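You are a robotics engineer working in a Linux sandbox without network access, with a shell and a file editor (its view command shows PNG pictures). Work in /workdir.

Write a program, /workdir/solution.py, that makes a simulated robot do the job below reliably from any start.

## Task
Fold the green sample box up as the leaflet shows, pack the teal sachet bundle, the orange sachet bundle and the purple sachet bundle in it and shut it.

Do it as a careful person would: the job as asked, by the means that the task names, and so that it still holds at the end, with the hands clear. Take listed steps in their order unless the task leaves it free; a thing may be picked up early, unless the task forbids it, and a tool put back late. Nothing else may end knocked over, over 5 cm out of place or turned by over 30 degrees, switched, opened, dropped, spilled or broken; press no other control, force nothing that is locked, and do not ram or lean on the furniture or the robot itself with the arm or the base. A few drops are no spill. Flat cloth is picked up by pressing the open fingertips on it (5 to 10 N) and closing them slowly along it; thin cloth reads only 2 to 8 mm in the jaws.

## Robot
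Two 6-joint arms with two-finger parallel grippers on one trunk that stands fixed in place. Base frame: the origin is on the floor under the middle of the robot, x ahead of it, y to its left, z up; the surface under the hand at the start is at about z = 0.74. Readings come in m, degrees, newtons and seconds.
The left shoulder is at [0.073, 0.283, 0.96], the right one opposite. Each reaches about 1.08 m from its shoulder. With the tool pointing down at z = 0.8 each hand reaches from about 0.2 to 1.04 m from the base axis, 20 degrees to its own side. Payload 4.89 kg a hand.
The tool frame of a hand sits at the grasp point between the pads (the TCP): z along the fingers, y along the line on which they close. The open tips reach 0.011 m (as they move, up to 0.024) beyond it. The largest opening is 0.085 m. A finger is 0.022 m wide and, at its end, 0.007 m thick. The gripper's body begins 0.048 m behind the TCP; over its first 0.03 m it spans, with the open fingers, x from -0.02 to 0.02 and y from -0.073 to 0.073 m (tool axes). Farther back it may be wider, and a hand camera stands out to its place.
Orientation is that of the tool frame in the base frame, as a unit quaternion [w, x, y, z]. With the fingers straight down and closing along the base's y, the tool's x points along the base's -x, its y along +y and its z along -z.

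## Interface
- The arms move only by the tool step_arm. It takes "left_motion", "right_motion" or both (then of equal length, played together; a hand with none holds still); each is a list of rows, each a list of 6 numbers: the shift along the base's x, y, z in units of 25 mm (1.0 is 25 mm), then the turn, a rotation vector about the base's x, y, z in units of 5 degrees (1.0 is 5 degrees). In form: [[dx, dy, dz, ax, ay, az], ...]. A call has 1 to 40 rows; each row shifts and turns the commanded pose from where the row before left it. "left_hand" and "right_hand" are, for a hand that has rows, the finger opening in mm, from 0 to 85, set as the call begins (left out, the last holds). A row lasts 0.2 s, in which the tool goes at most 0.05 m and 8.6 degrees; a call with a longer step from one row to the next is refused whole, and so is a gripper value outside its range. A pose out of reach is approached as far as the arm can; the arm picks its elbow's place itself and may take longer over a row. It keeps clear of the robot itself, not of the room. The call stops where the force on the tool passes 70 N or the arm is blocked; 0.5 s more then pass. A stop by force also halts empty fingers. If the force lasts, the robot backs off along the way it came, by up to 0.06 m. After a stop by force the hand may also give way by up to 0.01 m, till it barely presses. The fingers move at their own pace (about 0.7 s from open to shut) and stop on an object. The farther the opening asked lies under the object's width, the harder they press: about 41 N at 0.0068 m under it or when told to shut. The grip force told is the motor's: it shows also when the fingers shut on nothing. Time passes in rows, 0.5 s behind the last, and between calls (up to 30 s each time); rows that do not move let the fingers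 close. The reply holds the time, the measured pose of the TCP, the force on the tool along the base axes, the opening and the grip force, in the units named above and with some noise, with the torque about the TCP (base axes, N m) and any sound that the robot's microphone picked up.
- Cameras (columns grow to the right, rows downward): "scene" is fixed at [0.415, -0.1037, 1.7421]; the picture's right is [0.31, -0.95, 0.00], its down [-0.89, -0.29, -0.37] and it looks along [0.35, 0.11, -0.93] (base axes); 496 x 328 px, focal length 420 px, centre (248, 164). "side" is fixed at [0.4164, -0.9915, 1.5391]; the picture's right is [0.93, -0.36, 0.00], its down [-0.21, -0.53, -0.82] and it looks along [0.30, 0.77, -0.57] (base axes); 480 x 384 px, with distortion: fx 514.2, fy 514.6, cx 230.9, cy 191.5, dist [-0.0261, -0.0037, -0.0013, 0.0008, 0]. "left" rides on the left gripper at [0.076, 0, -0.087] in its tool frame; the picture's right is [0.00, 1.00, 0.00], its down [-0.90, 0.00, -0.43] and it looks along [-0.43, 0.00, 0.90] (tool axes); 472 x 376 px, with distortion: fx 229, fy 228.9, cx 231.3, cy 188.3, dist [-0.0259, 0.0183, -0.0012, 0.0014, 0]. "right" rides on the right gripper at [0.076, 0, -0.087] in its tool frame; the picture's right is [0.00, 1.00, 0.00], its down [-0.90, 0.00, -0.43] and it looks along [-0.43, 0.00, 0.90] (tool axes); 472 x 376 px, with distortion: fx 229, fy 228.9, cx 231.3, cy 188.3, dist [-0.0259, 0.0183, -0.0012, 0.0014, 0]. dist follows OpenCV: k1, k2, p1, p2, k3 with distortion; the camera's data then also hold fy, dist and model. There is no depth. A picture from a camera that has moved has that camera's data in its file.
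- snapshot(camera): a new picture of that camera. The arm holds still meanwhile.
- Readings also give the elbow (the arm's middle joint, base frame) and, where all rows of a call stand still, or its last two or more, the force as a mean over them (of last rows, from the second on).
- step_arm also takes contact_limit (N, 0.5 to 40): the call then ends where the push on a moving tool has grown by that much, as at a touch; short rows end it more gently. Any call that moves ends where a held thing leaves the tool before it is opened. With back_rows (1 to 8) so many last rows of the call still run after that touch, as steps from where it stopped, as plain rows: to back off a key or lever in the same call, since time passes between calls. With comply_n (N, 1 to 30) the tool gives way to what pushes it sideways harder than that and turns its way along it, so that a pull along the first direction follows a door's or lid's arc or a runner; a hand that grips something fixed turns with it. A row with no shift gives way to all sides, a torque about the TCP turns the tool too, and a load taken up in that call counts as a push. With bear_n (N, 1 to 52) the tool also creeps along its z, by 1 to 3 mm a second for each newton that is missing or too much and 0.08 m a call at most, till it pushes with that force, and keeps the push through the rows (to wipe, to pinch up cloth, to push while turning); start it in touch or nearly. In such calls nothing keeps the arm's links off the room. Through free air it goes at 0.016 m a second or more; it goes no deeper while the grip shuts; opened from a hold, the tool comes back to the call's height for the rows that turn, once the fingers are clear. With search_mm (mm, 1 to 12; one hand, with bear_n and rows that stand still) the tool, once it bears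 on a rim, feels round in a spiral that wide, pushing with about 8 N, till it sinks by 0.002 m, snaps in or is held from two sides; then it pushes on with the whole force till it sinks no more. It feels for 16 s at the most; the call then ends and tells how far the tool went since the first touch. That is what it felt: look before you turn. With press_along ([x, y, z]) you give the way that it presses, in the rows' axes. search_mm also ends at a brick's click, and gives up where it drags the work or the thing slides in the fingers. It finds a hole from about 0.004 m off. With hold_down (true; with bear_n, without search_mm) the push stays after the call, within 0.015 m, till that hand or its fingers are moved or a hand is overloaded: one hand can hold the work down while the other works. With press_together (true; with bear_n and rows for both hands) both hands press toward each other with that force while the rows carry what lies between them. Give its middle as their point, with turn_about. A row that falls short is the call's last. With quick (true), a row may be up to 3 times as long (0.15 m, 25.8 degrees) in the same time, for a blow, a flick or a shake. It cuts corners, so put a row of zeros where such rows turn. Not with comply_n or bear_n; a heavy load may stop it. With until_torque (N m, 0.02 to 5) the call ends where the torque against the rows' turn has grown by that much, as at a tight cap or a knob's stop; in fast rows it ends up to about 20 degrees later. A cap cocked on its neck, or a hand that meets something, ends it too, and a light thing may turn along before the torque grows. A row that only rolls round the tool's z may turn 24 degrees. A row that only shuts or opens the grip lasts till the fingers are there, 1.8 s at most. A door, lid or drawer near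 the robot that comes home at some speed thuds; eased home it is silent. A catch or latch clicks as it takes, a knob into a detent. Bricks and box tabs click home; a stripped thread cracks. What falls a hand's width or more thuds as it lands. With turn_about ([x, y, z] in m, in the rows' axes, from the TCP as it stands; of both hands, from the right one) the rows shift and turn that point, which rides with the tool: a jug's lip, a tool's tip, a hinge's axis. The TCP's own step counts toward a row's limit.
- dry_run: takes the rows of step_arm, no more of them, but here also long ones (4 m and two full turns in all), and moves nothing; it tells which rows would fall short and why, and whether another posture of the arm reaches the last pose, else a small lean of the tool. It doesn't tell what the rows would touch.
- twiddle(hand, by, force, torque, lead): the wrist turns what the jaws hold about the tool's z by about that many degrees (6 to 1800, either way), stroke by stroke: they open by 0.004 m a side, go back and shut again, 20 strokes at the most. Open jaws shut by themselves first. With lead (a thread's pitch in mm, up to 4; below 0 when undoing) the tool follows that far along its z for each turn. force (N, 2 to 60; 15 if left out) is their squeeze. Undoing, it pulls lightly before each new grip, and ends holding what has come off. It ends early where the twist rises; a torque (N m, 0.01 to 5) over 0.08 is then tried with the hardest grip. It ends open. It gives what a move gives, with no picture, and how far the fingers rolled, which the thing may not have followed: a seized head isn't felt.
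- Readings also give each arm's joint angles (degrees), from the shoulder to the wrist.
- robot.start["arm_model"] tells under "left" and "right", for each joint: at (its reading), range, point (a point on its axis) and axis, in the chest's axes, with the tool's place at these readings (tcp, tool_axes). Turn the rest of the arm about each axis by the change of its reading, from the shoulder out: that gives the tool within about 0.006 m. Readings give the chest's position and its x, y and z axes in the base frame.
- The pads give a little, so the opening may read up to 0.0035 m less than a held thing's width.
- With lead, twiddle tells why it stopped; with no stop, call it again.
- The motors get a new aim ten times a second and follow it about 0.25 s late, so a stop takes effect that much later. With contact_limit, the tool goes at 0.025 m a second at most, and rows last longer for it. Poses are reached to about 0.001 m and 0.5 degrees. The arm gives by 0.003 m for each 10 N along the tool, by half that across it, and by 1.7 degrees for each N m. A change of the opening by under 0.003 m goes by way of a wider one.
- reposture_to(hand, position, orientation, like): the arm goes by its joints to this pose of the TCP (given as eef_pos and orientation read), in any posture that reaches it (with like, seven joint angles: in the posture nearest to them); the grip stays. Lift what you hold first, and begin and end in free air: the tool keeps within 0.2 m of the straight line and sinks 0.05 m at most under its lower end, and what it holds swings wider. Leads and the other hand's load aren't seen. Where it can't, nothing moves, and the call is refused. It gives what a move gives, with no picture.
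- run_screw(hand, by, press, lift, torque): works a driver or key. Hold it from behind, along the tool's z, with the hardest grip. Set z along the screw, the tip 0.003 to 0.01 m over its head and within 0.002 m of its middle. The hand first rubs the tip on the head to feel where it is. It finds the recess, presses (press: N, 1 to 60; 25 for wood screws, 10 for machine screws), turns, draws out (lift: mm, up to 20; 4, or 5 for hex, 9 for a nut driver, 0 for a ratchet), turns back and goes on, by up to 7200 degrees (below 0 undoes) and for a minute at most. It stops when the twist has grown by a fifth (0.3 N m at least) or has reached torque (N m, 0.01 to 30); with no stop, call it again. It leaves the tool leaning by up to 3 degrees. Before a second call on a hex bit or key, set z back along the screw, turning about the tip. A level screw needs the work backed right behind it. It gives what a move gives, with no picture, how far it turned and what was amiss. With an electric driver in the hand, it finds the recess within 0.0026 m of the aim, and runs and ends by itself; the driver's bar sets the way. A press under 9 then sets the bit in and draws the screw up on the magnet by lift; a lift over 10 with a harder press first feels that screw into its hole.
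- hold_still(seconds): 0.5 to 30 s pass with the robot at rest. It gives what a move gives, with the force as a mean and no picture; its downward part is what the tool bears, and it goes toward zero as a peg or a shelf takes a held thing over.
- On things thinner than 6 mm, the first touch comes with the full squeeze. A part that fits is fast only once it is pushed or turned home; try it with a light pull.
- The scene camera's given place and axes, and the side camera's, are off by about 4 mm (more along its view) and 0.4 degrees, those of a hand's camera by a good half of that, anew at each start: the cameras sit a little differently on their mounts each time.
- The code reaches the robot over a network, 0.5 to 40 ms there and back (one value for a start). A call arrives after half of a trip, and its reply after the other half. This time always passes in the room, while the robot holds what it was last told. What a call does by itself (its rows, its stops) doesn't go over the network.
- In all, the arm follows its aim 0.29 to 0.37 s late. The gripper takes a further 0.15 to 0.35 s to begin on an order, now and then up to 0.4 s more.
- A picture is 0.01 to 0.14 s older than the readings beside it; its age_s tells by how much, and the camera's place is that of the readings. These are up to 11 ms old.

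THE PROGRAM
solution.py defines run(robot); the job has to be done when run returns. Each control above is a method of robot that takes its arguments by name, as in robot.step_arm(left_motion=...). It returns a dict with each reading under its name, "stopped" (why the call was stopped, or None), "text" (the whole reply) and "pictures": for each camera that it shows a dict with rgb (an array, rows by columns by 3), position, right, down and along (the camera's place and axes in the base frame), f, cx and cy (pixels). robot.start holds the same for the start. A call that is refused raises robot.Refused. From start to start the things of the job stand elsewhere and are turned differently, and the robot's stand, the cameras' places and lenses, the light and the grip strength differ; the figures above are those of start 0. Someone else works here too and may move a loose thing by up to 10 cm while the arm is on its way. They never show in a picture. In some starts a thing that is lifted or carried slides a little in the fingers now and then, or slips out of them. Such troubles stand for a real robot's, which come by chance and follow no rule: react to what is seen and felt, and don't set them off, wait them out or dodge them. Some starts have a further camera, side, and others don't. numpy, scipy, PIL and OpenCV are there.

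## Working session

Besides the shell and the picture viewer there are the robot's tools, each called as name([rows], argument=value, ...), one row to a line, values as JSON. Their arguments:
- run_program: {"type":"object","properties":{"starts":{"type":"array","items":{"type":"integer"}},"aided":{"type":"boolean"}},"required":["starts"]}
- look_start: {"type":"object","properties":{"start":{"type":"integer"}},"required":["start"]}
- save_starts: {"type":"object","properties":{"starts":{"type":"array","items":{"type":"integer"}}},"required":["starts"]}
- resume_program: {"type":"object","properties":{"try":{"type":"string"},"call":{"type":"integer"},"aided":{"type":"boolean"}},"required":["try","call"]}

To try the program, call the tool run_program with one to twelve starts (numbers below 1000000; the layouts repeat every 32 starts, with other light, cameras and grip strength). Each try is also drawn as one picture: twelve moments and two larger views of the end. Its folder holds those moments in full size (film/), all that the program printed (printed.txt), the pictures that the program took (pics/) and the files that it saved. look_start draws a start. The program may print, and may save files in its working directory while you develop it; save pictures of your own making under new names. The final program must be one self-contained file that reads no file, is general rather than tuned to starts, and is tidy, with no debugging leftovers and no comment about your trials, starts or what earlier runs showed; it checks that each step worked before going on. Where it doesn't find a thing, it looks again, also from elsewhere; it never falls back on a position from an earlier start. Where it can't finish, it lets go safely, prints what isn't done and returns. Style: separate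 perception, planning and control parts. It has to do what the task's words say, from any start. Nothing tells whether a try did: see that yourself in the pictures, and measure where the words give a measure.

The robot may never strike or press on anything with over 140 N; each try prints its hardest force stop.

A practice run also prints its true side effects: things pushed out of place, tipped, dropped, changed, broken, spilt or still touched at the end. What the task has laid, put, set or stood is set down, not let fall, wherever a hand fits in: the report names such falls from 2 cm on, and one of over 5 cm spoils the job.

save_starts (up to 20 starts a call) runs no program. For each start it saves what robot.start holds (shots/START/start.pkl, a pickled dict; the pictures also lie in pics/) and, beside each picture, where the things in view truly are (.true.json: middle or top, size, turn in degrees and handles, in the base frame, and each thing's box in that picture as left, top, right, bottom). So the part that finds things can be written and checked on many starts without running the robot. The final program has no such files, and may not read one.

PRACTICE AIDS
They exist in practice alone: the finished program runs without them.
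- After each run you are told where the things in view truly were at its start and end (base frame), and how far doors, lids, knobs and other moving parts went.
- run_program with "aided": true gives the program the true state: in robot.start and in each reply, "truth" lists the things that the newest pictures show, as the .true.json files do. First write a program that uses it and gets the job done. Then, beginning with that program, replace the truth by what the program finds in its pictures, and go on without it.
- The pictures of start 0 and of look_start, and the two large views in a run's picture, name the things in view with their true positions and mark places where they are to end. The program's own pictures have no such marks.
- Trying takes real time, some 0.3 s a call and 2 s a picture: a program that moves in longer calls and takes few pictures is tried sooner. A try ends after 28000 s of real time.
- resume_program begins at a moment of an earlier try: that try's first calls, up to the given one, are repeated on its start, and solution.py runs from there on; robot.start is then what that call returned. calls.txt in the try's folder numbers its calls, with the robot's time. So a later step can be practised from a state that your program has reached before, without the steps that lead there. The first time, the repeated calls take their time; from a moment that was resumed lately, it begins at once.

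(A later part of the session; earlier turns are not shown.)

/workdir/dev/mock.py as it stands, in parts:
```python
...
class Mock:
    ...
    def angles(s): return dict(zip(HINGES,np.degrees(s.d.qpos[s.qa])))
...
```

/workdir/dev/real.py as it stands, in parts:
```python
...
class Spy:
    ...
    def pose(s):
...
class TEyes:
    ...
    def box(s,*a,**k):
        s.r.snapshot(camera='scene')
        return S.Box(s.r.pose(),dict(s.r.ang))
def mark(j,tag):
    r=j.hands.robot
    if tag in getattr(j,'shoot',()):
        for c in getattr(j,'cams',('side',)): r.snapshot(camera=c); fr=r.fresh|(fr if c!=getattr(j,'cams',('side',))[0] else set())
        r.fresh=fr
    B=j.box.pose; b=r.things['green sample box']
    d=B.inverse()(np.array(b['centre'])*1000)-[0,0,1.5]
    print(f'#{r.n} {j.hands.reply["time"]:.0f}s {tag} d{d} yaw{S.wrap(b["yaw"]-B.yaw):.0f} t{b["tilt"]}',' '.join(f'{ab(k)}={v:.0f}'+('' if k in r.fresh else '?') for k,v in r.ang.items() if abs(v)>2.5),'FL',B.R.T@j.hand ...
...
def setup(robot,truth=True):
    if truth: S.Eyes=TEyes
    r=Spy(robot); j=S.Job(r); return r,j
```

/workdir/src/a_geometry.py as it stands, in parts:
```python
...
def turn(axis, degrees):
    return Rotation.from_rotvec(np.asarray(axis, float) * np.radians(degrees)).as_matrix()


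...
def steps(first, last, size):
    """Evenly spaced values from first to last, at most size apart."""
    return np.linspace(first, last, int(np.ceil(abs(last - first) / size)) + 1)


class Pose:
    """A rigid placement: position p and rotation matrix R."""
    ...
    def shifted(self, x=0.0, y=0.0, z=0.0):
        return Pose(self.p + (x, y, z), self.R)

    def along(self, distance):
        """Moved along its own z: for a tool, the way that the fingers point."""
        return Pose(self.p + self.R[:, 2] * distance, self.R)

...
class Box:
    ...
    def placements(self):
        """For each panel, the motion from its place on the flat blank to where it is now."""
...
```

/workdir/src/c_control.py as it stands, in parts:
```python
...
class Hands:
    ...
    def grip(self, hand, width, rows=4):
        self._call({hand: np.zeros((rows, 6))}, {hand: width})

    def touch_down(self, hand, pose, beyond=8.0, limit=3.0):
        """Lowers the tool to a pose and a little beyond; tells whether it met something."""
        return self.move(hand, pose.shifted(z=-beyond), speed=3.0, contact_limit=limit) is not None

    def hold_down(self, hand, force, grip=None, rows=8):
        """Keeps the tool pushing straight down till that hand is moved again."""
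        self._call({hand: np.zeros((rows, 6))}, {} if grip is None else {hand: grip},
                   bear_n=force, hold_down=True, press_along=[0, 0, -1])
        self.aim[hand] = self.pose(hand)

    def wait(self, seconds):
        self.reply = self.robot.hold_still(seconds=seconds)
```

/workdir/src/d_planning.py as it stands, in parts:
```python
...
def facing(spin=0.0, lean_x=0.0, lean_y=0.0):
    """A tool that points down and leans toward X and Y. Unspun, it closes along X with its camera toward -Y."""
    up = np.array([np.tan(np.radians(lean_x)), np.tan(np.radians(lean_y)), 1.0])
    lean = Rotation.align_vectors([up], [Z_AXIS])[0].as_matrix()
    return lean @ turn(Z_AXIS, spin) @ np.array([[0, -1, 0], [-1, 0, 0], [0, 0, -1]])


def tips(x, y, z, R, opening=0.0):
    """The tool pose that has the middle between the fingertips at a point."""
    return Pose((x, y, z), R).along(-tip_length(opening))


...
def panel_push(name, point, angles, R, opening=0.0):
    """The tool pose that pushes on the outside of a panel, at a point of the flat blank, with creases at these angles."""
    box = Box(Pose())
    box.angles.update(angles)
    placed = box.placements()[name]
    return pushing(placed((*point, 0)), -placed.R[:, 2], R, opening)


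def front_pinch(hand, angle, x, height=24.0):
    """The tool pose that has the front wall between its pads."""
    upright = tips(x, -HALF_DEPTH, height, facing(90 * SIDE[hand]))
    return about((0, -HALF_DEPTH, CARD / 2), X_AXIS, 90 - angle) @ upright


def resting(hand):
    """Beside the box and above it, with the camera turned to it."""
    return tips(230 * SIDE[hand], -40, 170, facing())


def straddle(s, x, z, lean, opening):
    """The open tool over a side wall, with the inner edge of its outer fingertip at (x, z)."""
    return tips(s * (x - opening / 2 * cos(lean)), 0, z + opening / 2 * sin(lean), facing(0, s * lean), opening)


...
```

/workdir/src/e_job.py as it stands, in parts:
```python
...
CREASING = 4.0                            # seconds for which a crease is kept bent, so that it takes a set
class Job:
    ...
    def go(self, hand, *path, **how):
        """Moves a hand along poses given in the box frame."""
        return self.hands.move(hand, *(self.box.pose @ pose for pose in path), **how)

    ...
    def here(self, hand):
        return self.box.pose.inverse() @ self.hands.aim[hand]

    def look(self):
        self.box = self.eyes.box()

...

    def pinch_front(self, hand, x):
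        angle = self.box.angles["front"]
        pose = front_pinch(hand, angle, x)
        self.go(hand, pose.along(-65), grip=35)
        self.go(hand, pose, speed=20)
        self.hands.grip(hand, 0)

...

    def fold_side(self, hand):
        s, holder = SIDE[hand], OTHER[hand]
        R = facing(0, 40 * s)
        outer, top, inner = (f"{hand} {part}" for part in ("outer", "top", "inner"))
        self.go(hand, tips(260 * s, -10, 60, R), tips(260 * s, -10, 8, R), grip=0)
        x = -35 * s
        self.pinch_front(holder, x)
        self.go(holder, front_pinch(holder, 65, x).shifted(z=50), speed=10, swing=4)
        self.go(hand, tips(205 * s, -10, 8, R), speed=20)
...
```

resume_program(try="025_start22", call=141, aided=true)

```text
start 22: the program ran to its end; ended at 291 s after 11 calls; force stops 0; side effects: sample left front ear is still touched; sample lid is still touched; sample left back ear is still touched; picture: runs/026_start22/film.png
truly, at the start (base frame, m): green sample box middle [0.752, -0.021, 0.741], turned -67.0 degrees; teal sachet bundle middle [0.996, 0.259, 0.751], turned 124.0 degrees; green sample box inside top [0.756, -0.02, 0.743], turned -67.0 degrees; orange sachet bundle middle [0.826, 0.293, 0.751], turned -156.0 degrees; purple sachet bundle middle [0.91, -0.363, 0.751], turned 117.0 degrees; green sample box left inner wall middle [0.675, 0.16, 0.741], turned to 0.0 degrees (shut 90.0, open 0.0); green sample box left wall top middle [0.686, 0.132, 0.741], turned to 0.0 degrees (shut 90.0, open 0.0); green sample box left front ear middle [0.631, 0.065, 0.741], turned to -0.0 degrees (shut 90.0, open 0.0); green sample box left outer wall middle [0.698, 0.104, 0.741], turned to -0.0 degrees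 (shut 90.0, open 0.0); green sample box left back ear middle [0.773, 0.126, 0.741], turned to 0.0 degrees (shut 90.0, open 0.0); green sample box right front ear middle [0.731, -0.169, 0.741], turned to -0.0 degrees (shut 90.0, open 0.0); green sample box right inner wall middle [0.829, -0.202, 0.741], turned to 0.0 degrees (shut 90.0, open 0.0); green sample box right wall top middle [0.818, -0.175, 0.741], turned to 0.0 degrees (shut 90.0, open 0.0); green sample box right outer wall middle [0.805, -0.146, 0.741], turned to -0.0 degrees (shut 90.0, open 0.0); green sample box left lid wing middle [0.85, 0.148, 0.741], turned to 0.0 degrees (shut 90.0, open 0.0); green sample box front wall middle [0.679, -0.052, 0.741], turned to 0.0 degrees (shut 90.0, open 0.0)
truly, at the end (base frame, m): green sample box middle [0.696, 0.005, 0.741], turned -89.0 degrees; teal sachet bundle middle [0.996, 0.259, 0.751], turned 124.0 degrees; green sample box inside top [0.7, 0.005, 0.743], turned -89.0 degrees; orange sachet bundle middle [0.826, 0.293, 0.751], turned -156.0 degrees; purple sachet bundle middle [0.91, -0.363, 0.751], turned 117.0 degrees; green sample box right inner wall middle [0.698, -0.096, 0.771], turned to 101.4 degrees (shut 90.0, open 0.0); green sample box right outer wall middle [0.698, -0.103, 0.769], turned to 89.6 degrees (shut 90.0, open 0.0); green sample box right wall top middle [0.698, -0.1, 0.797], turned to 77.6 degrees (shut 90.0, open 0.0); green sample box right front ear middle [0.669, -0.1, 0.767], turned to 89.5 degrees (shut 90.0, open 0.0); green sample box left front ear middle [0.664, 0.113, 0.767], turned to 80.3 degrees (shut 90.0, open 0.0); green sample box left back ear middle [0.723, 0.116, 0.768], turned to 75.6 degrees (shut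 90.0, open 0.0); green sample box left outer wall middle [0.693, 0.141, 0.742], turned to 0.6 degrees (shut 90.0, open 0.0); green sample box left lid wing middle [0.747, 0.123, 0.847], turned to -0.8 degrees (shut 90.0, open 0.0); green sample box left wall top middle [0.692, 0.172, 0.742], turned to -0.7 degrees (shut 90.0, open 0.0); green sample box left inner wall middle [0.692, 0.202, 0.742], turned to 0.8 degrees (shut 90.0, open 0.0); green sample box front wall middle [0.645, 0.004, 0.769], turned to 90.7 degrees (shut 90.0, open 0.0)
truly, parts that move: green sample box left inner wall turns from 90 (shut) to 0 (open) degrees: 0 at the start, 0 to 0.8 on the way, 0.8 at the end; green sample box left wall top turns from 90 (shut) to 0 (open) degrees: 0 at the start, -0.9 to 0 on the way, -0.7 at the end; green sample box left front ear turns from 90 (shut) to 0 (open) degrees: -0 at the start, -0 to 81.9 on the way, 80.3 at the end; green sample box left outer wall turns from 90 (shut) to 0 (open) degrees: -0 at the start, -0 to 1.1 on the way, 0.6 at the end; green sample box left back ear turns from 90 (shut) to 0 (open) degrees: 0 at the start, 0 to 78.8 on the way, 75.6 at the end; green sample box right front ear turns from 90 (shut) to 0 (open) degrees: -0 at the start, -0 to 90 on the way, 89.5 at the end; green sample box right inner wall turns from 90 (shut) to 0 (open) degrees: 0 at the start, 0 to 110.8 on the way, 101.4 at the end; green sample box right wall top turns from 90 (shut) to 0 (open) degrees: 0 at the start, 0 to 99.2 on the way, 77.6 at the end
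#4 282s at 21 0 d[ 0.3 -0.  -0.5] yaw-0 t0 lfe=74 lbe=72 rfe=89 rbe=89? ro=89 rt=98 ri=59 FL [0.  1.2 5.1] FR [-1.2 -0.6  1.8]
20.2 26.6
#6 284s squeezed d[ 0.3 -0.   0.5] yaw-0 t0 lfe=74 lbe=72 rfe=90 rbe=89? ro=90 rt=85 ri=79 FL [-0.8  1.1  4.5] FR [ 2.  -0.6  2.1]
#8 286s at 17 0 d[-0.7  0.  -0.5] yaw-0 t0 lfe=75 lbe=72 rfe=89 rbe=89? ro=88 rt=86 ri=74 FL [-1.4  0.8  5. ] FR [-0.8 -0.6  0.8]
9.1 26.9
#10 288s squeezed d[-5.7  0.1  0.5] yaw-0 t0 front=90 lfe=80 lbe=75 rfe=90 rbe=89? ro=90 rt=69 ri=111 FL [-0.9  0.3  5. ] FR [ 1.8 -0.5  2.8]
#11 291s side done d[-5.7  0.1 -0.5] yaw-0 t0 front=91 lfe=80 lbe=76 rfe=90 rbe=89? ro=90 rt=78 ri=101 FL [-0.6  0.8  5. ] FR [ 0.1 -0.1  0.3]
```

```bash
cd /workdir; tail -4 runs/026_start22/calls.txt | tr '\n' ';'; cat > solution.py <<'E'
import sys; sys.path.insert(0,"/workdir/dev")
from real import *
globals().update({k:v for k,v in vars(S).items() if not k.startswith('__')})
def run(robot):
    r,j=setup(robot); r.snapshot(camera='side'); j.look()
    j.shoot=('pressed','released','free'); j.cams=('right',)
    hand,holder,s='right','left',1; self=j
    self.go(holder,self.here(holder).shifted(z=100),resting(holder))
    self.go(hand,tips(105*s,0,75,facing(),26)); self.hands.grip(hand,0)
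    j.look(); self.mark('before')
    self.hands.touch_down(hand,self.box.pose@tips(103*s,0,60,facing())); print(self.here(hand).along(24).p)
    self.hands.hold_down(hand,20); print(self.hands.reply['text'][-600:]); print(list(self.hands.reply))
    self.hands.wait(3); self.mark('pressed')
    self.go(hand,tips(103*s,0,90,facing())); self.mark('released')
    self.hands.wait(20); self.mark('free')
E
```

```text
149 286.3 s step_arm;150 288.1 s step_arm;151 288.1 s snapshot;152 290.9 s step_arm;
```

resume_program(try="026_start22", call=152, aided=true)

```text
start 22: the program ran to its end; ended at 327 s after 14 calls; force stops 0; side effects: none; picture: runs/027_start22/film.png
truly, at the start (base frame, m): green sample box middle [0.752, -0.021, 0.741], turned -67.0 degrees; teal sachet bundle middle [0.996, 0.259, 0.751], turned 124.0 degrees; green sample box inside top [0.756, -0.02, 0.743], turned -67.0 degrees; orange sachet bundle middle [0.826, 0.293, 0.751], turned -156.0 degrees; purple sachet bundle middle [0.91, -0.363, 0.751], turned 117.0 degrees; green sample box left inner wall middle [0.675, 0.16, 0.741], turned to 0.0 degrees (shut 90.0, open 0.0); green sample box left wall top middle [0.686, 0.132, 0.741], turned to 0.0 degrees (shut 90.0, open 0.0); green sample box left front ear middle [0.631, 0.065, 0.741], turned to -0.0 degrees (shut 90.0, open 0.0); green sample box left outer wall middle [0.698, 0.104, 0.741], turned to -0.0 degrees (shut 90.0, open 0.0); green sample box left back ear middle [0.773, 0.126, 0.741], turned to 0.0 degrees (shut 90.0, open 0.0); green sample box right front ear middle [0.731, -0.169, 0.741], turned to -0.0 degrees (shut 90.0, open 0.0); green sample box right inner wall middle [0.829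, -0.202, 0.741], turned to 0.0 degrees (shut 90.0, open 0.0); green sample box right wall top middle [0.818, -0.175, 0.741], turned to 0.0 degrees (shut 90.0, open 0.0); green sample box right outer wall middle [0.805, -0.146, 0.741], turned to -0.0 degrees (shut 90.0, open 0.0); green sample box left lid wing middle [0.85, 0.148, 0.741], turned to 0.0 degrees (shut 90.0, open 0.0); green sample box front wall middle [0.679, -0.052, 0.741], turned to 0.0 degrees (shut 90.0, open 0.0)
truly, at the end (base frame, m): green sample box middle [0.696, 0.005, 0.741], turned -89.0 degrees; teal sachet bundle middle [0.996, 0.259, 0.751], turned 124.0 degrees; green sample box inside top [0.7, 0.005, 0.743], turned -89.0 degrees; orange sachet bundle middle [0.826, 0.293, 0.751], turned -156.0 degrees; purple sachet bundle middle [0.91, -0.363, 0.751], turned 117.0 degrees; green sample box right wall top middle [0.698, -0.1, 0.797], turned to 89.7 degrees (shut 90.0, open 0.0); green sample box right lid wing middle [0.763, -0.111, 0.846], turned to -1.4 degrees (shut 90.0, open 0.0); green sample box right inner wall middle [0.698, -0.096, 0.77], turned to 89.6 degrees (shut 90.0, open 0.0); green sample box right outer wall middle [0.698, -0.104, 0.769], turned to 89.5 degrees (shut 90.0, open 0.0); green sample box lid middle [0.76, 0.006, 0.846], turned to -0.9 degrees (shut 90.0, open 0.0); green sample box front wall middle [0.644, 0.004, 0.769], turned to 90.0 degrees (shut 90.0, open 0.0); green sample box back wall middle [0.75, 0.006, 0.769], turned to 83.6 degrees (shut 90.0, open 0.0); green sample box tuck flap middle [0.769, 0.007, 0.919], turned to 1.2 degrees (shut 90.0, open 0.0); green sample box left lid wing middle [0.757, 0.123, 0.846], turned to -0.8 degrees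 (shut 90.0, open 0.0); green sample box left inner wall middle [0.691, 0.202, 0.742], turned to 0.7 degrees (shut 90.0, open 0.0); green sample box left wall top middle [0.692, 0.172, 0.742], turned to -0.7 degrees (shut 90.0, open 0.0)
truly, parts that move: green sample box left inner wall turns from 90 (shut) to 0 (open) degrees: 0 at the start, 0 to 0.8 on the way, 0.7 at the end; green sample box left wall top turns from 90 (shut) to 0 (open) degrees: 0 at the start, -0.7 to 0 on the way, -0.7 at the end; green sample box left front ear turns from 90 (shut) to 0 (open) degrees: -0 at the start, -0 to 80.3 on the way, 80.3 at the end; green sample box left outer wall turns from 90 (shut) to 0 (open) degrees: -0 at the start, -0 to 0.6 on the way, 0.6 at the end; green sample box left back ear turns from 90 (shut) to 0 (open) degrees: 0 at the start, 0 to 75.6 on the way, 75.6 at the end; green sample box right front ear turns from 90 (shut) to 0 (open) degrees: -0 at the start, -0 to 89.8 on the way, 89.4 at the end; green sample box right inner wall turns from 90 (shut) to 0 (open) degrees: 0 at the start, 0 to 110.8 on the way, 89.6 at the end; green sample box right wall top turns from 90 (shut) to 0 (open) degrees: 0 at the start, 0 to 98.1 on the way, 89.7 at the end
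#6 298s before d[ 0.1  0.3 -0.5] yaw-0 t0 front=90 back=82 lfe=80? lbe=76? rfe=89 ro=90 rt=78 ri=101 FL [ 0.   0.  -0.2] FR [-0.1 -0.2  0.1]
[103.6   0.   59. ]
   TEXT heard: click
left_elbow: [0.2152, 0.4016, 1.3546]
right_eef_pos: [0.6978, -0.098, 0.8218]
right_orientation: [0.0, -0.014, 1.0, -0.001]
right_force: [-3.1, 0.8, 19.3]
right_mean force: [-3.72, -0.86, 17.14]
right_still pressing with: 20
right_moment: [0.02, 0.08, -0.02]
right_opening: 0.0
right_grasp_force: 17.1
right_joint angles: [16.0, 40.7, 0.0, 83.3, 123.9, 90.0, 14.4]
right_elbow: [0.3244, -0.3359, 1.2824]
right joints allow a turn about the tool's z of: [160.0, -190.0]
chest position: [-0.0005, 0.0001, 0.9601]
chest axes: [[1.0, 0.0, 0.0005], [0.0, 1.0, -0.0001], [-0.0005, 0.0001, 1.0]]
heard: click
['stopped', 'text', 'time', 'left_eef_pos', 'left_orientation', 'left_force', 'left_mean force', 'left_moment', 'left_opening', 'left_grasp_force', 'left_joint angles', 'left_elbow', 'right_eef_pos', 'right_orientation', 'right_force', 'right_mean force', 'right_still pressing with', 'right_moment', 'right_opening', 'right_grasp_force', 'right_joint angles', 'right_elbow', "right joints allow a turn about the tool's z of", 'chest position', 'chest axes', 'heard', 'truth', 'pictures']
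#10 306s pressed d[ 0.1  0.3 -0.5] yaw-0 t0 front=90 back=84 lfe=80? lbe=76? rfe=89 ro=90 rt=90 ri=90 FL [ 0.2 -0.2 -0.1] FR [-0.5 -3.3 19.7]
#12 306s released d[ 0.1  0.3 -0.5] yaw-0 t0 front=90 back=84 lfe=80? lbe=76? rfe=89? ro=90 rt=90 ri=90 FL [0.2 0.4 0.2] FR [-0.3  0.2  0.3]
#14 327s free d[ 0.1  0.3 -0.5] yaw-0 t0 front=90 back=84 lfe=80? lbe=76? rfe=89? ro=90 rt=90 ri=90 FL [ 0. -0. -0.] FR [ 0.  -0.  -0.1]
```

```bash
cd /workdir; python3 - <<'E'
p='src/e_job.py'; s=open(p).read()
a=s.index('    def fold_side(')
s=s[:a]+'''    def let_go(self, hand):
        self.hands.grip(hand, 30, 2)
        self.go(hand, self.here(hand).along(-70))

    def raise_side(self, hand):
        s, holder = SIDE[hand], OTHER[hand]
        outer, top, inner = (f"{hand} {part}" for part in ("outer", "top", "inner"))
        R = facing(0, 40 * s)
        self.go(hand, tips(262 * s, -10, 60, R), tips(262 * s, -10, 8, R), grip=0)
        x = -35 * s
        self.pinch_front(holder, x)
        self.go(holder, front_pinch(holder, min(self.box.angles["front"], 86) - 10, x).shifted(z=68), speed=10, swing=4)
        self.go(hand, tips(205 * s, -10, 8, R), speed=20)
        self.mark("under")
        self.go(holder, front_pinch(holder, 88, x).shifted(z=-2), speed=10, swing=4)
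        rise = [panel_push(inner, (202 * s, -10), {outer: angle}, facing(0, 48 * s)) for angle in steps(10, 80, 6)]
        over = [panel_push(inner, (178 * s, -5), {outer: 91, top: angle, inner: angle / 5},
                           facing(0, s * np.interp(angle, [30, 90], [48, 20]))) for angle in steps(0, 96, 8)]
        self.go(hand, *rise)
        self.go(hand, *over, speed=6)
        self.hands.wait(CREASING - 1)
        self.mark("top bent")
        self.go(hand, *over[::-2], straddle(s, 150, 50, 48, 0), straddle(s, 195, 50, 48, 0), speed=15)

    def press_ears(self, hand):
        R = facing(90 * SIDE[hand], 0, -10)
        x = 110 * SIDE[hand]
        self.go(hand, tips(x, 0, 110, R, 48), tips(x, 2, 66, R, 48), grip=48)
        self.hands.touch_down(hand, self.box.pose @ tips(x, 2, 52, R, 48))
        for opening in (48, 30, 12):
            self.hands.hold_down(hand, 12, opening, 5)

    def ease(self, hand, lift):
        seated = self.hands.pose(hand).p[2]
        for _ in range(10):
            self.go(hand, self.here(hand).shifted(z=1.5))
            if self.hands.pose(hand).p[2] > seated + lift:
                return

    def fold_side(self, hand, first):
        s, holder = SIDE[hand], OTHER[hand]
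        self.raise_side(hand)
        if first:
            self.let_go(holder)
            self.look()
            self.press_ears(holder)
        self.mark("held")
        self.go(hand, straddle(s, 190, 45, 48, 46), grip=46)
        self.go(hand, straddle(s, 147, 54, 48, 46), straddle(s, 128, 53, 48, 46), straddle(s, 110, 45, 48, 46), speed=7)
        if first:
            self.ease(holder, 2.5)
        self.mark("over")
        self.go(hand, *[straddle(s, 110, np.interp(lean, [14, 48], [36, 45]), lean, 46) for lean in steps(48, 14, 4)])
        self.mark("straddle")
        self.go(hand, straddle(s, 110, 30, 7, 35), grip=35)
        for _ in range(3):
            self.go(hand, straddle(s, 110.5, 25, 0, 26), straddle(s, 110.5, 16, 0, 26), grip=26, speed=6)
            self.mark("down")
            self.go(hand, straddle(s, 110, 16, 0, 9.6), grip=0, speed=2.5)
            self.mark("squeezed")
            if self.hands.opening(hand) < 11.5:
                break
        self.hands.grip(hand, 26, 2)
        self.go(hand, tips(105 * s, 0, 75, facing(), 26))
        self.go(hand, tips(104 * s, 0, 68, facing()), grip=0)
        self.hands.touch_down(hand, self.box.pose @ tips(104 * s, 0, 60, facing()))
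        self.hands.hold_down(hand, 20)
        self.mark("seated")
        self.go(hand, tips(104 * s, 0, 110, facing()), resting(hand))
        if not first:
            self.hands.grip(holder, 30, 2)
        self.go(holder, self.here(holder).along(-90), resting(holder))
        self.mark("side done")
'''
open(p,'w').write(s)
E
cat > solution.py <<'E'
import sys; sys.path.insert(0,"/workdir/dev")
from real import *
globals().update({k:v for k,v in vars(S).items() if not k.startswith('__')})
def run(robot):
    r,j=setup(robot); r.snapshot(camera='side'); j.look(); r.ang['front']=78; j.box.angles['front']=78
    j.shoot=('top bent','over','straddle','squeezed','side done'); j.cams=('right',)
    j.fold_side('right',True); j.look(); j.cams=('left',)
    j.fold_side('left',False); j.look(); j.mark('end')
E
```

```text
(no output)
```

resume_program(try="020_start22", call=77, aided=true)

```text
start 22: the program ran to its end; ended at 320 s after 80 calls; force stops 0; side effects: none; picture: runs/028_start22/film.png
truly, at the start (base frame, m): green sample box middle [0.752, -0.021, 0.741], turned -67.0 degrees; teal sachet bundle middle [0.996, 0.259, 0.751], turned 124.0 degrees; green sample box inside top [0.756, -0.02, 0.743], turned -67.0 degrees; orange sachet bundle middle [0.826, 0.293, 0.751], turned -156.0 degrees; purple sachet bundle middle [0.91, -0.363, 0.751], turned 117.0 degrees; green sample box left inner wall middle [0.675, 0.16, 0.741], turned to 0.0 degrees (shut 90.0, open 0.0); green sample box left wall top middle [0.686, 0.132, 0.741], turned to 0.0 degrees (shut 90.0, open 0.0); green sample box left front ear middle [0.631, 0.065, 0.741], turned to -0.0 degrees (shut 90.0, open 0.0); green sample box left outer wall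 middle [0.698, 0.104, 0.741], turned to -0.0 degrees (shut 90.0, open 0.0); green sample box left back ear middle [0.773, 0.126, 0.741], turned to 0.0 degrees (shut 90.0, open 0.0); green sample box right front ear middle [0.731, -0.169, 0.741], turned to -0.0 degrees (shut 90.0, open 0.0); green sample box right inner wall middle [0.829, -0.202, 0.741], turned to 0.0 degrees (shut 90.0, open 0.0); green sample box right wall top middle [0.818, -0.175, 0.741], turned to 0.0 degrees (shut 90.0, open 0.0); green sample box right outer wall middle [0.805, -0.146, 0.741], turned to -0.0 degrees (shut 90.0, open 0.0); green sample box left lid wing middle [0.85, 0.148, 0.741], turned to 0.0 degrees (shut 90.0, open 0.0); green sample box front wall middle [0.679, -0.052, 0.741], turned to 0.0 degrees (shut 90.0, open 0.0)
truly, at the end (base frame, m): green sample box middle [0.696, 0.007, 0.741], turned -89.0 degrees; teal sachet bundle middle [0.996, 0.259, 0.751], turned 124.0 degrees; green sample box inside top [0.7, 0.007, 0.743], turned -89.0 degrees; orange sachet bundle middle [0.826, 0.293, 0.751], turned -156.0 degrees; purple sachet bundle middle [0.91, -0.363, 0.751], turned 117.0 degrees; green sample box left lid wing middle [0.757, 0.125, 0.846], turned to -0.8 degrees (shut 90.0, open 0.0); green sample box right lid wing middle [0.762, -0.109, 0.846], turned to -1.4 degrees (shut 90.0, open 0.0); green sample box left wall top middle [0.694, 0.112, 0.796], turned to 91.0 degrees (shut 90.0, open 0.0); green sample box right wall top middle [0.698, -0.099, 0.797], turned to 88.7 degrees (shut 90.0, open 0.0); green sample box left front ear middle [0.664, 0.111, 0.768], turned to 89.4 degrees (shut 90.0, open 0.0); green sample box left outer wall middle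 [0.694, 0.115, 0.769], turned to 89.4 degrees (shut 90.0, open 0.0); green sample box left inner wall middle [0.694, 0.108, 0.77], turned to 88.3 degrees (shut 90.0, open 0.0); green sample box right front ear middle [0.668, -0.099, 0.768], turned to 89.4 degrees (shut 90.0, open 0.0); green sample box right outer wall middle [0.698, -0.102, 0.769], turned to 89.4 degrees (shut 90.0, open 0.0); green sample box left back ear middle [0.726, 0.112, 0.77], turned to 89.4 degrees (shut 90.0, open 0.0); green sample box right inner wall middle [0.698, -0.095, 0.77], turned to 90.6 degrees (shut 90.0, open 0.0)
truly, parts that move: green sample box left inner wall turns from 90 (shut) to 0 (open) degrees: 0 at the start, 0 to 110.3 on the way, 88.3 at the end; green sample box left wall top turns from 90 (shut) to 0 (open) degrees: 0 at the start, -1 to 92.1 on the way, 91 at the end; green sample box left front ear turns from 90 (shut) to 0 (open) degrees: -0 at the start, -0 to 90 on the way, 89.4 at the end; green sample box left outer wall turns from 90 (shut) to 0 (open) degrees: -0 at the start, -0 to 90.4 on the way, 89.4 at the end; green sample box left back ear turns from 90 (shut) to 0 (open) degrees: 0 at the start, 0 to 90 on the way, 89.4 at the end; green sample box right front ear turns from 90 (shut) to 0 (open) degrees: -0 at the start, -0 to 94.8 on the way, 89.4 at the end; green sample box right inner wall turns from 90 (shut) to 0 (open) degrees: 0 at the start, 0 to 109.1 on the way, 90.6 at the end; green sample box right wall top turns from 90 (shut) to 0 (open) degrees: 0 at the start, 0 to 98.5 on the way, 88.7 at the end
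yaw0 t0 front=79? back=69? lfe=78 lbe=75 rfe=89 rbe=89 ro=89 rt=98 ri=57 FL [-1.1  0.3  3.3] FR [1.1 0.5 3.3]
#37 250s squeezed d[ 3.1 -0.3 -0.5] yaw0 t0 front=79? back=69? lfe=74 lbe=71 rfe=89 rbe=89 ro=89 rt=74 ri=98 FL [-1.  -0.7  6.2] FR [2.2 0.4 4.8]
#38 252s down d[ 3.1 -0.3 -0.5] yaw0 t0 front=79? back=69? lfe=74 lbe=71 rfe=90 rbe=90 ro=90 rt=78 ri=77 FL [-1.2  0.4  6.1] FR [ 3.9 -0.1  3.7]
#40 253s squeezed d[ 0.1  0.7 -0.5] yaw0 t0 front=79? back=69? lfe=77 lbe=74 rfe=90 rbe=90 ro=90 rt=71 ri=109 FL [-1.1 -0.1  5.8] FR [ 1.1 -0.4  2.5]
   TEXT heard: click
#45 261s seated d[ 0.1  0.7 -0.5] yaw0 t0 front=79? back=69? lfe=76 lbe=73 rfe=90 rbe=90 ro=90 rt=89 ri=90 FL [-0.5  1.4  2.1] FR [ 0.9 -4.3 17.4]
#48 266s side done d[ 0.1 -0.3 -0.5] yaw0 t0 front=84? back=84? lfe=75 lbe=72 rfe=89 rbe=89 ro=89 rt=89 ri=90 FL [0.3 0.3 0.2] FR [0.1 0.8 0.4]
#55 278s under d[ 8.1 -0.7 73.5] yaw-1 t10 front=84 back=84 lfe=75 lbe=72? lt=12 li=12 rfe=89 rbe=89 ro=89 rt=89 ri=90 FL [-7.3  1.8  1.2] FR [ 6.8 -1.1 -2.9]
#60 291s top bent d[0.2 1.4 0.5] yaw0 t0 front=88 back=84? lfe=90 lbe=90 lo=90 lt=89 li=8 rfe=89 rbe=89? ro=89 rt=89 ri=91 FL [-1.6  0.   4. ] FR [2.6 0.2 2.9]
#61 294s held d[0.2 1.4 0.5] yaw0 t0 front=88 back=84? lfe=83 lbe=79 lo=43 lt=49 rfe=89 rbe=89 ro=89 rt=89 ri=91 FL [0.2 0.4 0.1] FR [ 0.7 -0.   3.7]
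#64 299s over d[0.1 0.4 0.5] yaw0 t0 front=88 back=84? lfe=89 lbe=89 lo=88 lt=55 rfe=89 rbe=89? ro=89 rt=89 ri=91 FL [-1.   0.3  1.6] FR [ 0.9 -0.7  1.6]
#66 301s straddle d[-0.9  0.5  0.5] yaw0 t0 front=88 back=84? lfe=90 lbe=90 lo=90 lt=91 li=14 rfe=89 rbe=89? ro=89 rt=89 ri=91 FL [-0.6 -0.7  2.9] FR [-0.6  0.4  2.8]
#68 304s down d[-0.9  0.5  0.5] yaw0 t0 front=88 back=84? lfe=90 lbe=90 lo=90 lt=92 li=65 rfe=89 rbe=89? ro=89 rt=89 ri=91 FL [ 0.8 -0.3  2.5] FR [-2.  -0.8  2.8]
#70 306s squeezed d[0.1 0.4 0.5] yaw0 t0 front=88 back=84? lfe=90 lbe=90 lo=90 lt=70 li=110 rfe=89 rbe=89? ro=89 rt=89 ri=91 FL [-1.4  0.5  2.9] FR [ 2.9 -0.9  2.2]
   TEXT heard: click
#75 313s seated d[-0.9  0.5  0.5] yaw0 t0 front=88 back=84? lfe=90 lbe=90 lo=90 lt=91 li=88 rfe=89 rbe=89? ro=89 rt=89 ri=91 FL [-0.1 -5.4 16.8] FR [-0.9  1.3 -0.4]
#79 320s side done d[-0.9  0.5 -0.5] yaw0 t0 front=88? back=84? lfe=89 lbe=89 lo=89 lt=91 li=88 rfe=89 rbe=89? ro=89 rt=89 ri=91 FL [ 0.8  0.3 -0.3] FR [ 1.4 -1.  -0.7]
#80 320s end d[-0.3  0.  -0.5] yaw-0 t0 front=88? back=84? lfe=89 lbe=89 lo=89 lt=91 li=88 rfe=89 rbe=89? ro=89 rt=89 ri=91 FL [ 0.8  0.3 -0.3] FR [ 1.4 -1.  -0.7]
```

```bash
cd /workdir; head -8 runs/028_start22/printed.txt | cut -c1-200; ls runs/028_start22/film; tail -2 runs/028_start22/calls.txt
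```

```text
#8 199s under d[-5.9 -1.  54.5] yaw1 t13 front=56 back=70 lfe=81 lbe=78 rfe=79 rbe=79 FL [-2.3 -1.1 -1. ] FR [2.4 0.6 0.8]
#13 212s top bent d[-2.8  2.  -0.5] yaw1 t0 front=88 back=69 lfe=81 lbe=78 rfe=95 rbe=103 ro=91 rt=69 ri=26 FL [-5.3  0.3  4.8] FR [ 4.  -1.  10.5]
#22 233s held d[ 0.1 -0.3 -0.5] yaw0 t0 front=79? back=69? lfe=80 lbe=77 rfe=88 rbe=86? ro=44 rt=37 ri=12 FL [-1.3 -1.  12. ] FR [0.1 0.1 0.1]
#30 241s over d[ 0.1 -0.3 -0.5] yaw0 t0 front=79? back=69? lfe=80 lbe=77 rfe=89 rbe=89 ro=88 rt=46 ri=15 FL [1.4 0.3 4.6] FR [0.  1.6 1.5]
#32 244s straddle d[ 0.1 -0.3 -0.5] yaw0 t0 front=79? back=69? lfe=79 lbe=76 rfe=90 rbe=90 ro=90 rt=85 ri=22 FL [0.2 0.4 4.9] FR [-0.4  0.1  2.6]
   STOP stopped in row 4 (right hand): the held thing left the tool; the commanded pose is now the measured one
#35 248s down d[ 0.1 -0.3 -0.5] yaw0 t0 front=79? back=69? lfe=78 lbe=75 rfe=89 rbe=89 ro=89 rt=98 ri=57 FL [-1.1  0.3  3.3] FR [1.1 0.5 3.3]
#37 250s squeezed d[ 3.1 -0.3 -0.5] yaw0 t0 front=79? back=69? lfe=74 lbe=71 rfe=89 rbe=89 ro=89 rt=74 ri=98 FL [-1.  -0.7  6.2] FR [2.2 0.4 4.8]
00_186s.png
01_186s.png
02_198s.png
03_208s.png
04_218s.png
05_233s.png
06_259s.png
07_266s.png
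08_283s.png
09_299s.png
10_320s.png
11_320s.png
156 320.0 s snapshot
157 320.1 s snapshot
```

View /workdir/runs/028_start22/film.png

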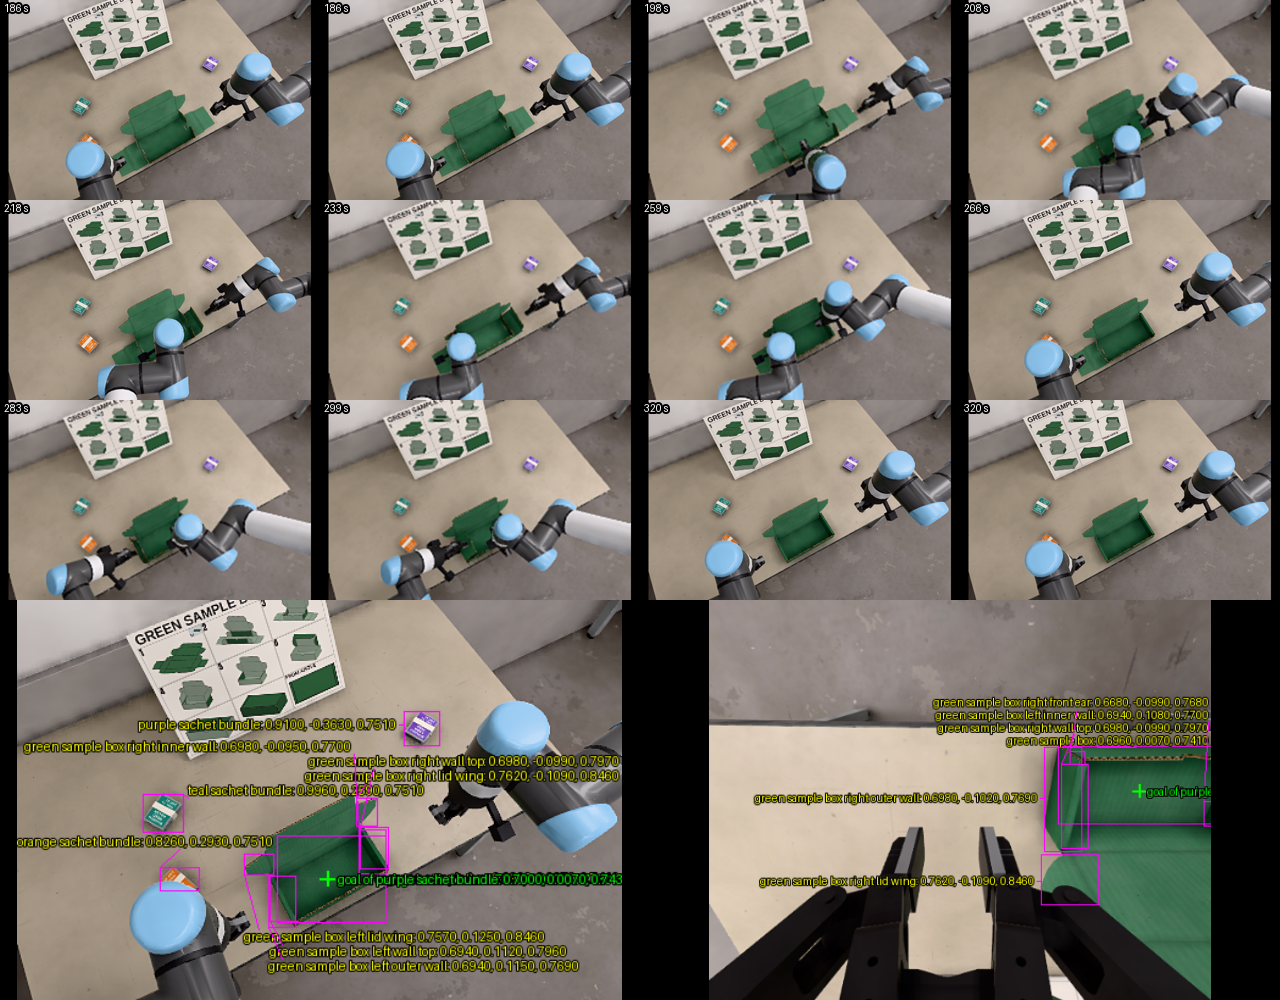

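```bash
cd /workdir; python3 - <<'E'
p='src/e_job.py'; s=open(p).read()
s=s.replace('''        R = facing(0, 40 * s)
        self.go(hand, tips(262 * s, -10, 60, R), tips(262 * s, -10, 8, R), grip=0)''','''        R = facing(-90 * s, 50 * s)
        self.go(hand, tips(262 * s, -10, 60, R), tips(262 * s, -10, 12, R), grip=0)''')
s=s.replace('''.shifted(z=68), speed=10, swing=4)
        self.go(hand, tips(205 * s, -10, 8, R), speed=20)''','''.shifted(z=64), speed=10, swing=4)
        self.go(hand, tips(205 * s, -10, 12, R), speed=20)''')
s=s.replace('''{outer: angle}, facing(0, 48 * s)) for angle in steps(10, 80, 6)]''','''{outer: angle}, R) for angle in steps(14, 80, 6)]''')
s=s.replace('''facing(0, s * np.interp(angle, [30, 90], [48, 20])))''','''facing(-90 * s, s * np.interp(angle, [30, 90], [50, 35]), -8))''')
s=s.replace('''straddle(s, 150, 50, 48, 0), straddle(s, 195, 50, 48, 0), speed=15)''','''tips(155 * s, -10, 55, R), tips(205 * s, -10, 70, R), speed=15)''')
s=s.replace('''    def pinch_front(self, hand, x):
        angle = self.box.angles["front"]
        pose = front_pinch(hand, angle, x)
''','''    def pinch_front(self, hand, x, **how):
        angle = self.box.angles["front"]
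        pose = front_pinch(hand, angle, x, **how)
''')
s+='''
    def fold_wing(self, hand):
        s, name = SIDE[hand], f"{hand} wing"
        R = facing(90 * s, 35 * s, -8)
        arc = [panel_push(name, (136 * s, 164), {"back": np.interp(angle, [0, 60, 135], [88, 88, 83]),
                                                 "lid": np.interp(angle, [0, 30, 90, 135], [0, 7, 0, -6]), name: angle}, R)
               for angle in steps(-25, 141, 8)]
        self.go(hand, arc[0].shifted(x=70 * s, y=-30, z=40), arc[0].shifted(x=50 * s), arc[0], grip=0, speed=25)
        self.go(hand, *arc)
        self.hands.wait(CREASING)
        self.mark(name)
        self.go(hand, *arc[:10:-1], arc[10].shifted(x=45 * s, z=30))

    def fold_flap(self, hand):
        start = flap_pinch(hand, self.box.angles["back"], self.box.angles["lid"], self.box.angles["flap"])
        self.go(hand, start.along(-60).shifted(z=30), start.along(-60), grip=45)
        self.go(hand, start, speed=15)
        self.hands.grip(hand, 0)
        self.mark("flap pinched")
        arc = [flap_pinch(hand, 84, np.interp(angle, [0, 60], [0, -8]), angle) for angle in steps(0, 108, 6)]
        self.go(hand, *arc)
        self.hands.wait(CREASING - 1)
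        self.mark("flap bent")
        self.go(hand, *arc[:9:-1])
        self.hands.grip(hand, 20, 2)
        self.go(hand, self.here(hand).along(-70))
'''
open(p,'w').write(s)
p='src/d_planning.py'; s=open(p).read()
s=s.replace('''def front_pinch(hand, angle, x, height=24.0):
    """The tool pose that has the front wall between its pads."""
    upright = tips(x, -HALF_DEPTH, height, facing(90 * SIDE[hand]))
''','''def flap_pinch(hand, back, lid, flap):
    """The tool pose that has the tuck flap between its pads, coming from beyond its corner."""
    s = SIDE[hand]
    box = Box(Pose())
    box.angles.update(back=back, lid=lid, flap=flap)
    ahead, across = np.array([-s * sin(30), -cos(30), 0]), np.array([s * cos(30), -sin(30), 0])
    return box.placements()["flap"] @ tips(48 * s, 226, CARD / 2, np.c_[across, np.cross(ahead, across), ahead])


def front_pinch(hand, angle, x, height=24.0, lean=0.0):
    """The tool pose that has the front wall between its pads."""
    upright = tips(x, -HALF_DEPTH, height, facing(90 * SIDE[hand], lean * SIDE[hand]))
''')
open(p,'w').write(s)
E
cat > solution.py <<'E'
import sys; sys.path.insert(0,"/workdir/dev")
from real import *
globals().update({k:v for k,v in vars(S).items() if not k.startswith('__')})
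def run(robot):
    r,j=setup(robot); r.snapshot(camera='side'); j.look(); r.ang.update(front=88,back=84); j.box.angles.update(front=88,back=84)
    j.shoot=('left wing','right wing','flap pinched','flap bent','end'); j.cams=('side',)
    j.pinch_front('right',45,height=32,lean=20); j.fold_wing('left'); j.go('left',resting('left')); j.let_go('right'); j.go('right',resting('right'))
    j.look()
    j.pinch_front('left',-45,height=32,lean=20); j.fold_wing('right'); j.go('right',resting('right')); j.look(); j.mark('wings')
    j.fold_flap('right'); j.go('right',resting('right').shifted(z=40)); j.look(); j.mark('end')
E
```

```text
(no output)
```

resume_program(try="028_start22", call=157, aided=true)

```text
start 22: the program ran to its end; ended at 403 s after 38 calls; force stops 0; side effects: sample front is still touched; picture: runs/029_start22/film.png
truly, at the start (base frame, m): green sample box middle [0.752, -0.021, 0.741], turned -67.0 degrees; teal sachet bundle middle [0.996, 0.259, 0.751], turned 124.0 degrees; green sample box inside top [0.756, -0.02, 0.743], turned -67.0 degrees; orange sachet bundle middle [0.826, 0.293, 0.751], turned -156.0 degrees; purple sachet bundle middle [0.91, -0.363, 0.751], turned 117.0 degrees; green sample box left inner wall middle [0.675, 0.16, 0.741], turned to 0.0 degrees (shut 90.0, open 0.0); green sample box left wall top middle [0.686, 0.132, 0.741], turned to 0.0 degrees (shut 90.0, open 0.0); green sample box left front ear middle [0.631, 0.065, 0.741], turned to -0.0 degrees (shut 90.0, open 0.0); green sample box left outer wall middle [0.698, 0.104, 0.741], turned to -0.0 degrees (shut 90.0, open 0.0); green sample box left back ear middle [0.773, 0.126, 0.741], turned to 0.0 degrees (shut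 90.0, open 0.0); green sample box right front ear middle [0.731, -0.169, 0.741], turned to -0.0 degrees (shut 90.0, open 0.0); green sample box right inner wall middle [0.829, -0.202, 0.741], turned to 0.0 degrees (shut 90.0, open 0.0); green sample box right wall top middle [0.818, -0.175, 0.741], turned to 0.0 degrees (shut 90.0, open 0.0); green sample box right outer wall middle [0.805, -0.146, 0.741], turned to -0.0 degrees (shut 90.0, open 0.0); green sample box left lid wing middle [0.85, 0.148, 0.741], turned to 0.0 degrees (shut 90.0, open 0.0); green sample box front wall middle [0.679, -0.052, 0.741], turned to 0.0 degrees (shut 90.0, open 0.0)
truly, at the end (base frame, m): green sample box middle [0.696, 0.007, 0.742], turned -89.0 degrees; teal sachet bundle middle [0.996, 0.259, 0.751], turned 124.0 degrees; green sample box inside top [0.7, 0.007, 0.743], turned -89.0 degrees; orange sachet bundle middle [0.826, 0.293, 0.751], turned -156.0 degrees; purple sachet bundle middle [0.91, -0.363, 0.751], turned 117.0 degrees; green sample box front wall middle [0.644, 0.006, 0.769], turned to 87.5 degrees (shut 90.0, open 0.0); green sample box left front ear middle [0.664, 0.111, 0.769], turned to 89.4 degrees (shut 90.0, open 0.0); green sample box left wall top middle [0.695, 0.112, 0.797], turned to 92.9 degrees (shut 90.0, open 0.0); green sample box left inner wall middle [0.695, 0.108, 0.77], turned to 86.4 degrees (shut 90.0, open 0.0); green sample box left outer wall middle [0.694, 0.115, 0.769], turned to 89.4 degrees (shut 90.0, open 0.0); green sample box left back ear middle [0.726, 0.113, 0.77], turned to 89.4 degrees (shut 90.0, open 0.0); green sample box left lid wing middle [0.739, 0.107, 0.849], turned to 84.7 degrees (shut 90.0, open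 0.0); green sample box back wall middle [0.751, 0.008, 0.769], turned to 84.2 degrees (shut 90.0, open 0.0); green sample box lid middle [0.76, 0.008, 0.846], turned to -1.3 degrees (shut 90.0, open 0.0); green sample box right inner wall middle [0.699, -0.094, 0.77], turned to 86.9 degrees (shut 90.0, open 0.0); green sample box tuck flap middle [0.749, 0.008, 0.911], turned to 54.7 degrees (shut 90.0, open 0.0)
truly, parts that move: green sample box left inner wall turns from 90 (shut) to 0 (open) degrees: 0 at the start, 0 to 100.2 on the way, 86.4 at the end; green sample box left wall top turns from 90 (shut) to 0 (open) degrees: 0 at the start, -1 to 96.6 on the way, 92.9 at the end; green sample box left front ear turns from 90 (shut) to 0 (open) degrees: -0 at the start, -0 to 90 on the way, 89.4 at the end; green sample box left outer wall turns from 90 (shut) to 0 (open) degrees: -0 at the start, -0 to 90.4 on the way, 89.4 at the end; green sample box left back ear turns from 90 (shut) to 0 (open) degrees: 0 at the start, 0 to 90 on the way, 89.4 at the end; green sample box right front ear turns from 90 (shut) to 0 (open) degrees: -0 at the start, -0 to 92.5 on the way, 89.4 at the end; green sample box right inner wall turns from 90 (shut) to 0 (open) degrees: 0 at the start, 0 to 109.7 on the way, 86.9 at the end; green sample box right wall top turns from 90 (shut) to 0 (open) degrees: 0 at the start, 0 to 98.7 on the way, 92.4 at the end
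#9 342s left wing d[1.  2.  0.5] yaw-1 t0 front=88 back=85? lid=-3 lfe=89? lbe=89 lo=90? lt=94 li=85 lw=147 rfe=89 rbe=89 ro=90 rt=93 ri=86 FL [-1.3 -0.6  0.3] FR [1.8 0.4 0.4]
#22 373s right wing d[0.  0.  0.5] yaw1 t0 front=88 back=86? lfe=89 lbe=89 lo=90 lt=93 li=86 lw=85? rfe=89? rbe=89 ro=90? rt=92 ri=87 rw=145 FL [-1.4  0.3  0.4] FR [ 1.3 -0.6 -0. ]
#25 379s wings d[0.2 0.3 0.5] yaw0 t0 front=88 back=85 lfe=89 lbe=89 lo=90 lt=93 li=86 lw=85 rfe=89 rbe=89? ro=90? rt=92? ri=87 rw=84? FL [ 0.2  0.1 -0.1] FR [0.5 0.4 0. ]
#29 386s flap pinched d[0.2 0.3 0.5] yaw0 t0 front=88 back=85 lfe=89 lbe=89 lo=90 lt=93 li=86 lw=85 rfe=89? rbe=89? ro=90? rt=92? ri=87? rw=84 FL [-0.3  0.   0.3] FR [ 0.2 -0.1 -0. ]
#32 394s flap bent d[-0.8  2.3  0.5] yaw0 t1 front=87 back=84 lid=-5 flap=105 lfe=89 lbe=89 lo=89 lt=93 li=86 lw=85? rfe=89? rbe=89? ro=90? rt=92 ri=87? rw=84 FL [0.1 2.8 2. ] FR [ 0.7 -2.4  0.5]
#38 403s end d[-0.1 -0.3  0.5] yaw-0 t0 front=88 back=84 flap=55? lfe=89 lbe=89 lo=89 lt=93 li=86 lw=85 rfe=89 rbe=89? ro=90? rt=92? ri=87 rw=84? FL [ 0.4 -0.1  0.8] FR [-0.1  0.4  0.2]
```

```bash
cd /workdir; tail -1 runs/029_start22/calls.txt; python3 - <<'E'
p='src/d_planning.py'; s=open(p).read()
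s=s.replace('''def front_pinch(''','''def ridge_straddle(hand, x, lid, flap, depth, opening, back=85.0):
    """The open tool astride the flap's crease: one fingertip lies on the flap, at a depth, and one on the lid."""
    box = Box(Pose())
    box.angles.update(back=back, lid=lid, flap=flap)
    placed, crease = box.placements(), PANELS["flap"].pivot[1]
    behind = np.sqrt(opening ** 2 - (depth * sin(flap)) ** 2) - depth * cos(flap) - CARD * sin(flap) ** 2
    on_flap, on_lid = placed["flap"]((x, crease + depth, 0)), placed["lid"]((x, crease - behind, 0))
    _, across, up = on_lid - on_flap
    return tips(*(on_flap + on_lid) / 2, turn(X_AXIS, np.degrees(np.arctan2(up, across))) @ facing(90 * SIDE[hand]), opening)


def front_pinch(''',1)
open(p,'w').write(s)
p='src/e_job.py'; s=open(p).read()
s+='''
    def pin_side(self, hand):
        s = SIDE[hand]
        pose = tips(108 * s, 5, WALL + 5, facing(0, 22 * s))
        self.go(hand, pose.shifted(x=45 * s, z=50), pose.shifted(x=4 * s, z=10), grip=0, speed=25)
        self.hands.touch_down(hand, self.box.pose @ pose)
        self.hands.hold_down(hand, 18)

    def lower_lid(self, hand):
        s = SIDE[hand]
        arc = [panel_push("lid", (40 * s, 188), {"back": 88, "lid": angle}, facing(90 * s, 0, np.interp(angle, [0, 60], [25, 5])))
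               for angle in steps(-20, 66, 5)]
        self.go(hand, arc[0].shifted(x=110 * s, z=70), arc[0].shifted(z=70), arc[0], grip=0, speed=30)
        self.go(hand, *arc)
        self.hands.wait(CREASING - 1)
        self.mark("lid bent")
        self.go(hand, *arc[:7:-1], arc[7].shifted(z=70))

    def tuck_flap(self, hand):
        s = SIDE[hand]
        lid, flap = self.box.angles["lid"] + self.box.angles["back"] - 85, self.box.angles["flap"]
        path = [ridge_straddle(hand, 35 * s, np.interp(t, [0, 0.3, 1], [lid, max(lid, 45), 60]), np.interp(t, [0, 1], [flap, 112]), 34, 42)
                for t in np.linspace(0, 1, 14)]
        self.go(hand, path[0].along(-50), grip=42)
        self.go(hand, *path, speed=10)
        self.mark("flap aimed")
        self.go(hand, *[ridge_straddle(hand, 35 * s, angle, np.interp(angle, [60, 68, 78], [112, 110, 102]),
                                       np.interp(angle, [64, 78], [34, 18]), 42) for angle in steps(60, 78, 2)])
        self.mark("flap in")
'''
open(p,'w').write(s)
E
cat > solution.py <<'E'
import sys; sys.path.insert(0,"/workdir/dev")
from real import *
globals().update({k:v for k,v in vars(S).items() if not k.startswith('__')})
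def run(robot):
    r,j=setup(robot); r.snapshot(camera='side'); j.look(); r.ang.update(front=88,back=84,flap=55); j.box.angles.update(front=88,back=84,flap=55)
    j.shoot=('lid bent','lid rest','flap aimed','flap in','both','pressed','end'); j.cams=('side','right')
    j.let_go('left'); j.go('left',resting('left')); j.pin_side('left')
    j.lower_lid('right'); j.mark('lid rest'); j.look()
    j.tuck_flap('right')
    R=facing(0,-20)
    j.go('left',j.here('left').shifted(x=-10,z=70)); 
    p=panel_push('lid',(-50,195),{'back':85,'lid':78},R)
    j.go('left',p.shifted(z=30),p,speed=15); j.mark('both')
    j.go('right',j.here('right').along(-60),resting('right'))
    j.hands.touch_down('left',j.box.pose@tips(-50,-38,60,R),limit=12); j.mark('touch'); print(j.here('left').along(24).p)
    j.hands.hold_down('left',15); j.hands.wait(4); j.mark('pressed');  print(j.here('left').along(24).p)
    j.go('left',j.here('left').shifted(z=60),speed=8); j.go('left',resting('left')); j.hands.wait(5); j.look(); j.mark('end')
E
```

```text
195 402.7 s snapshot
```

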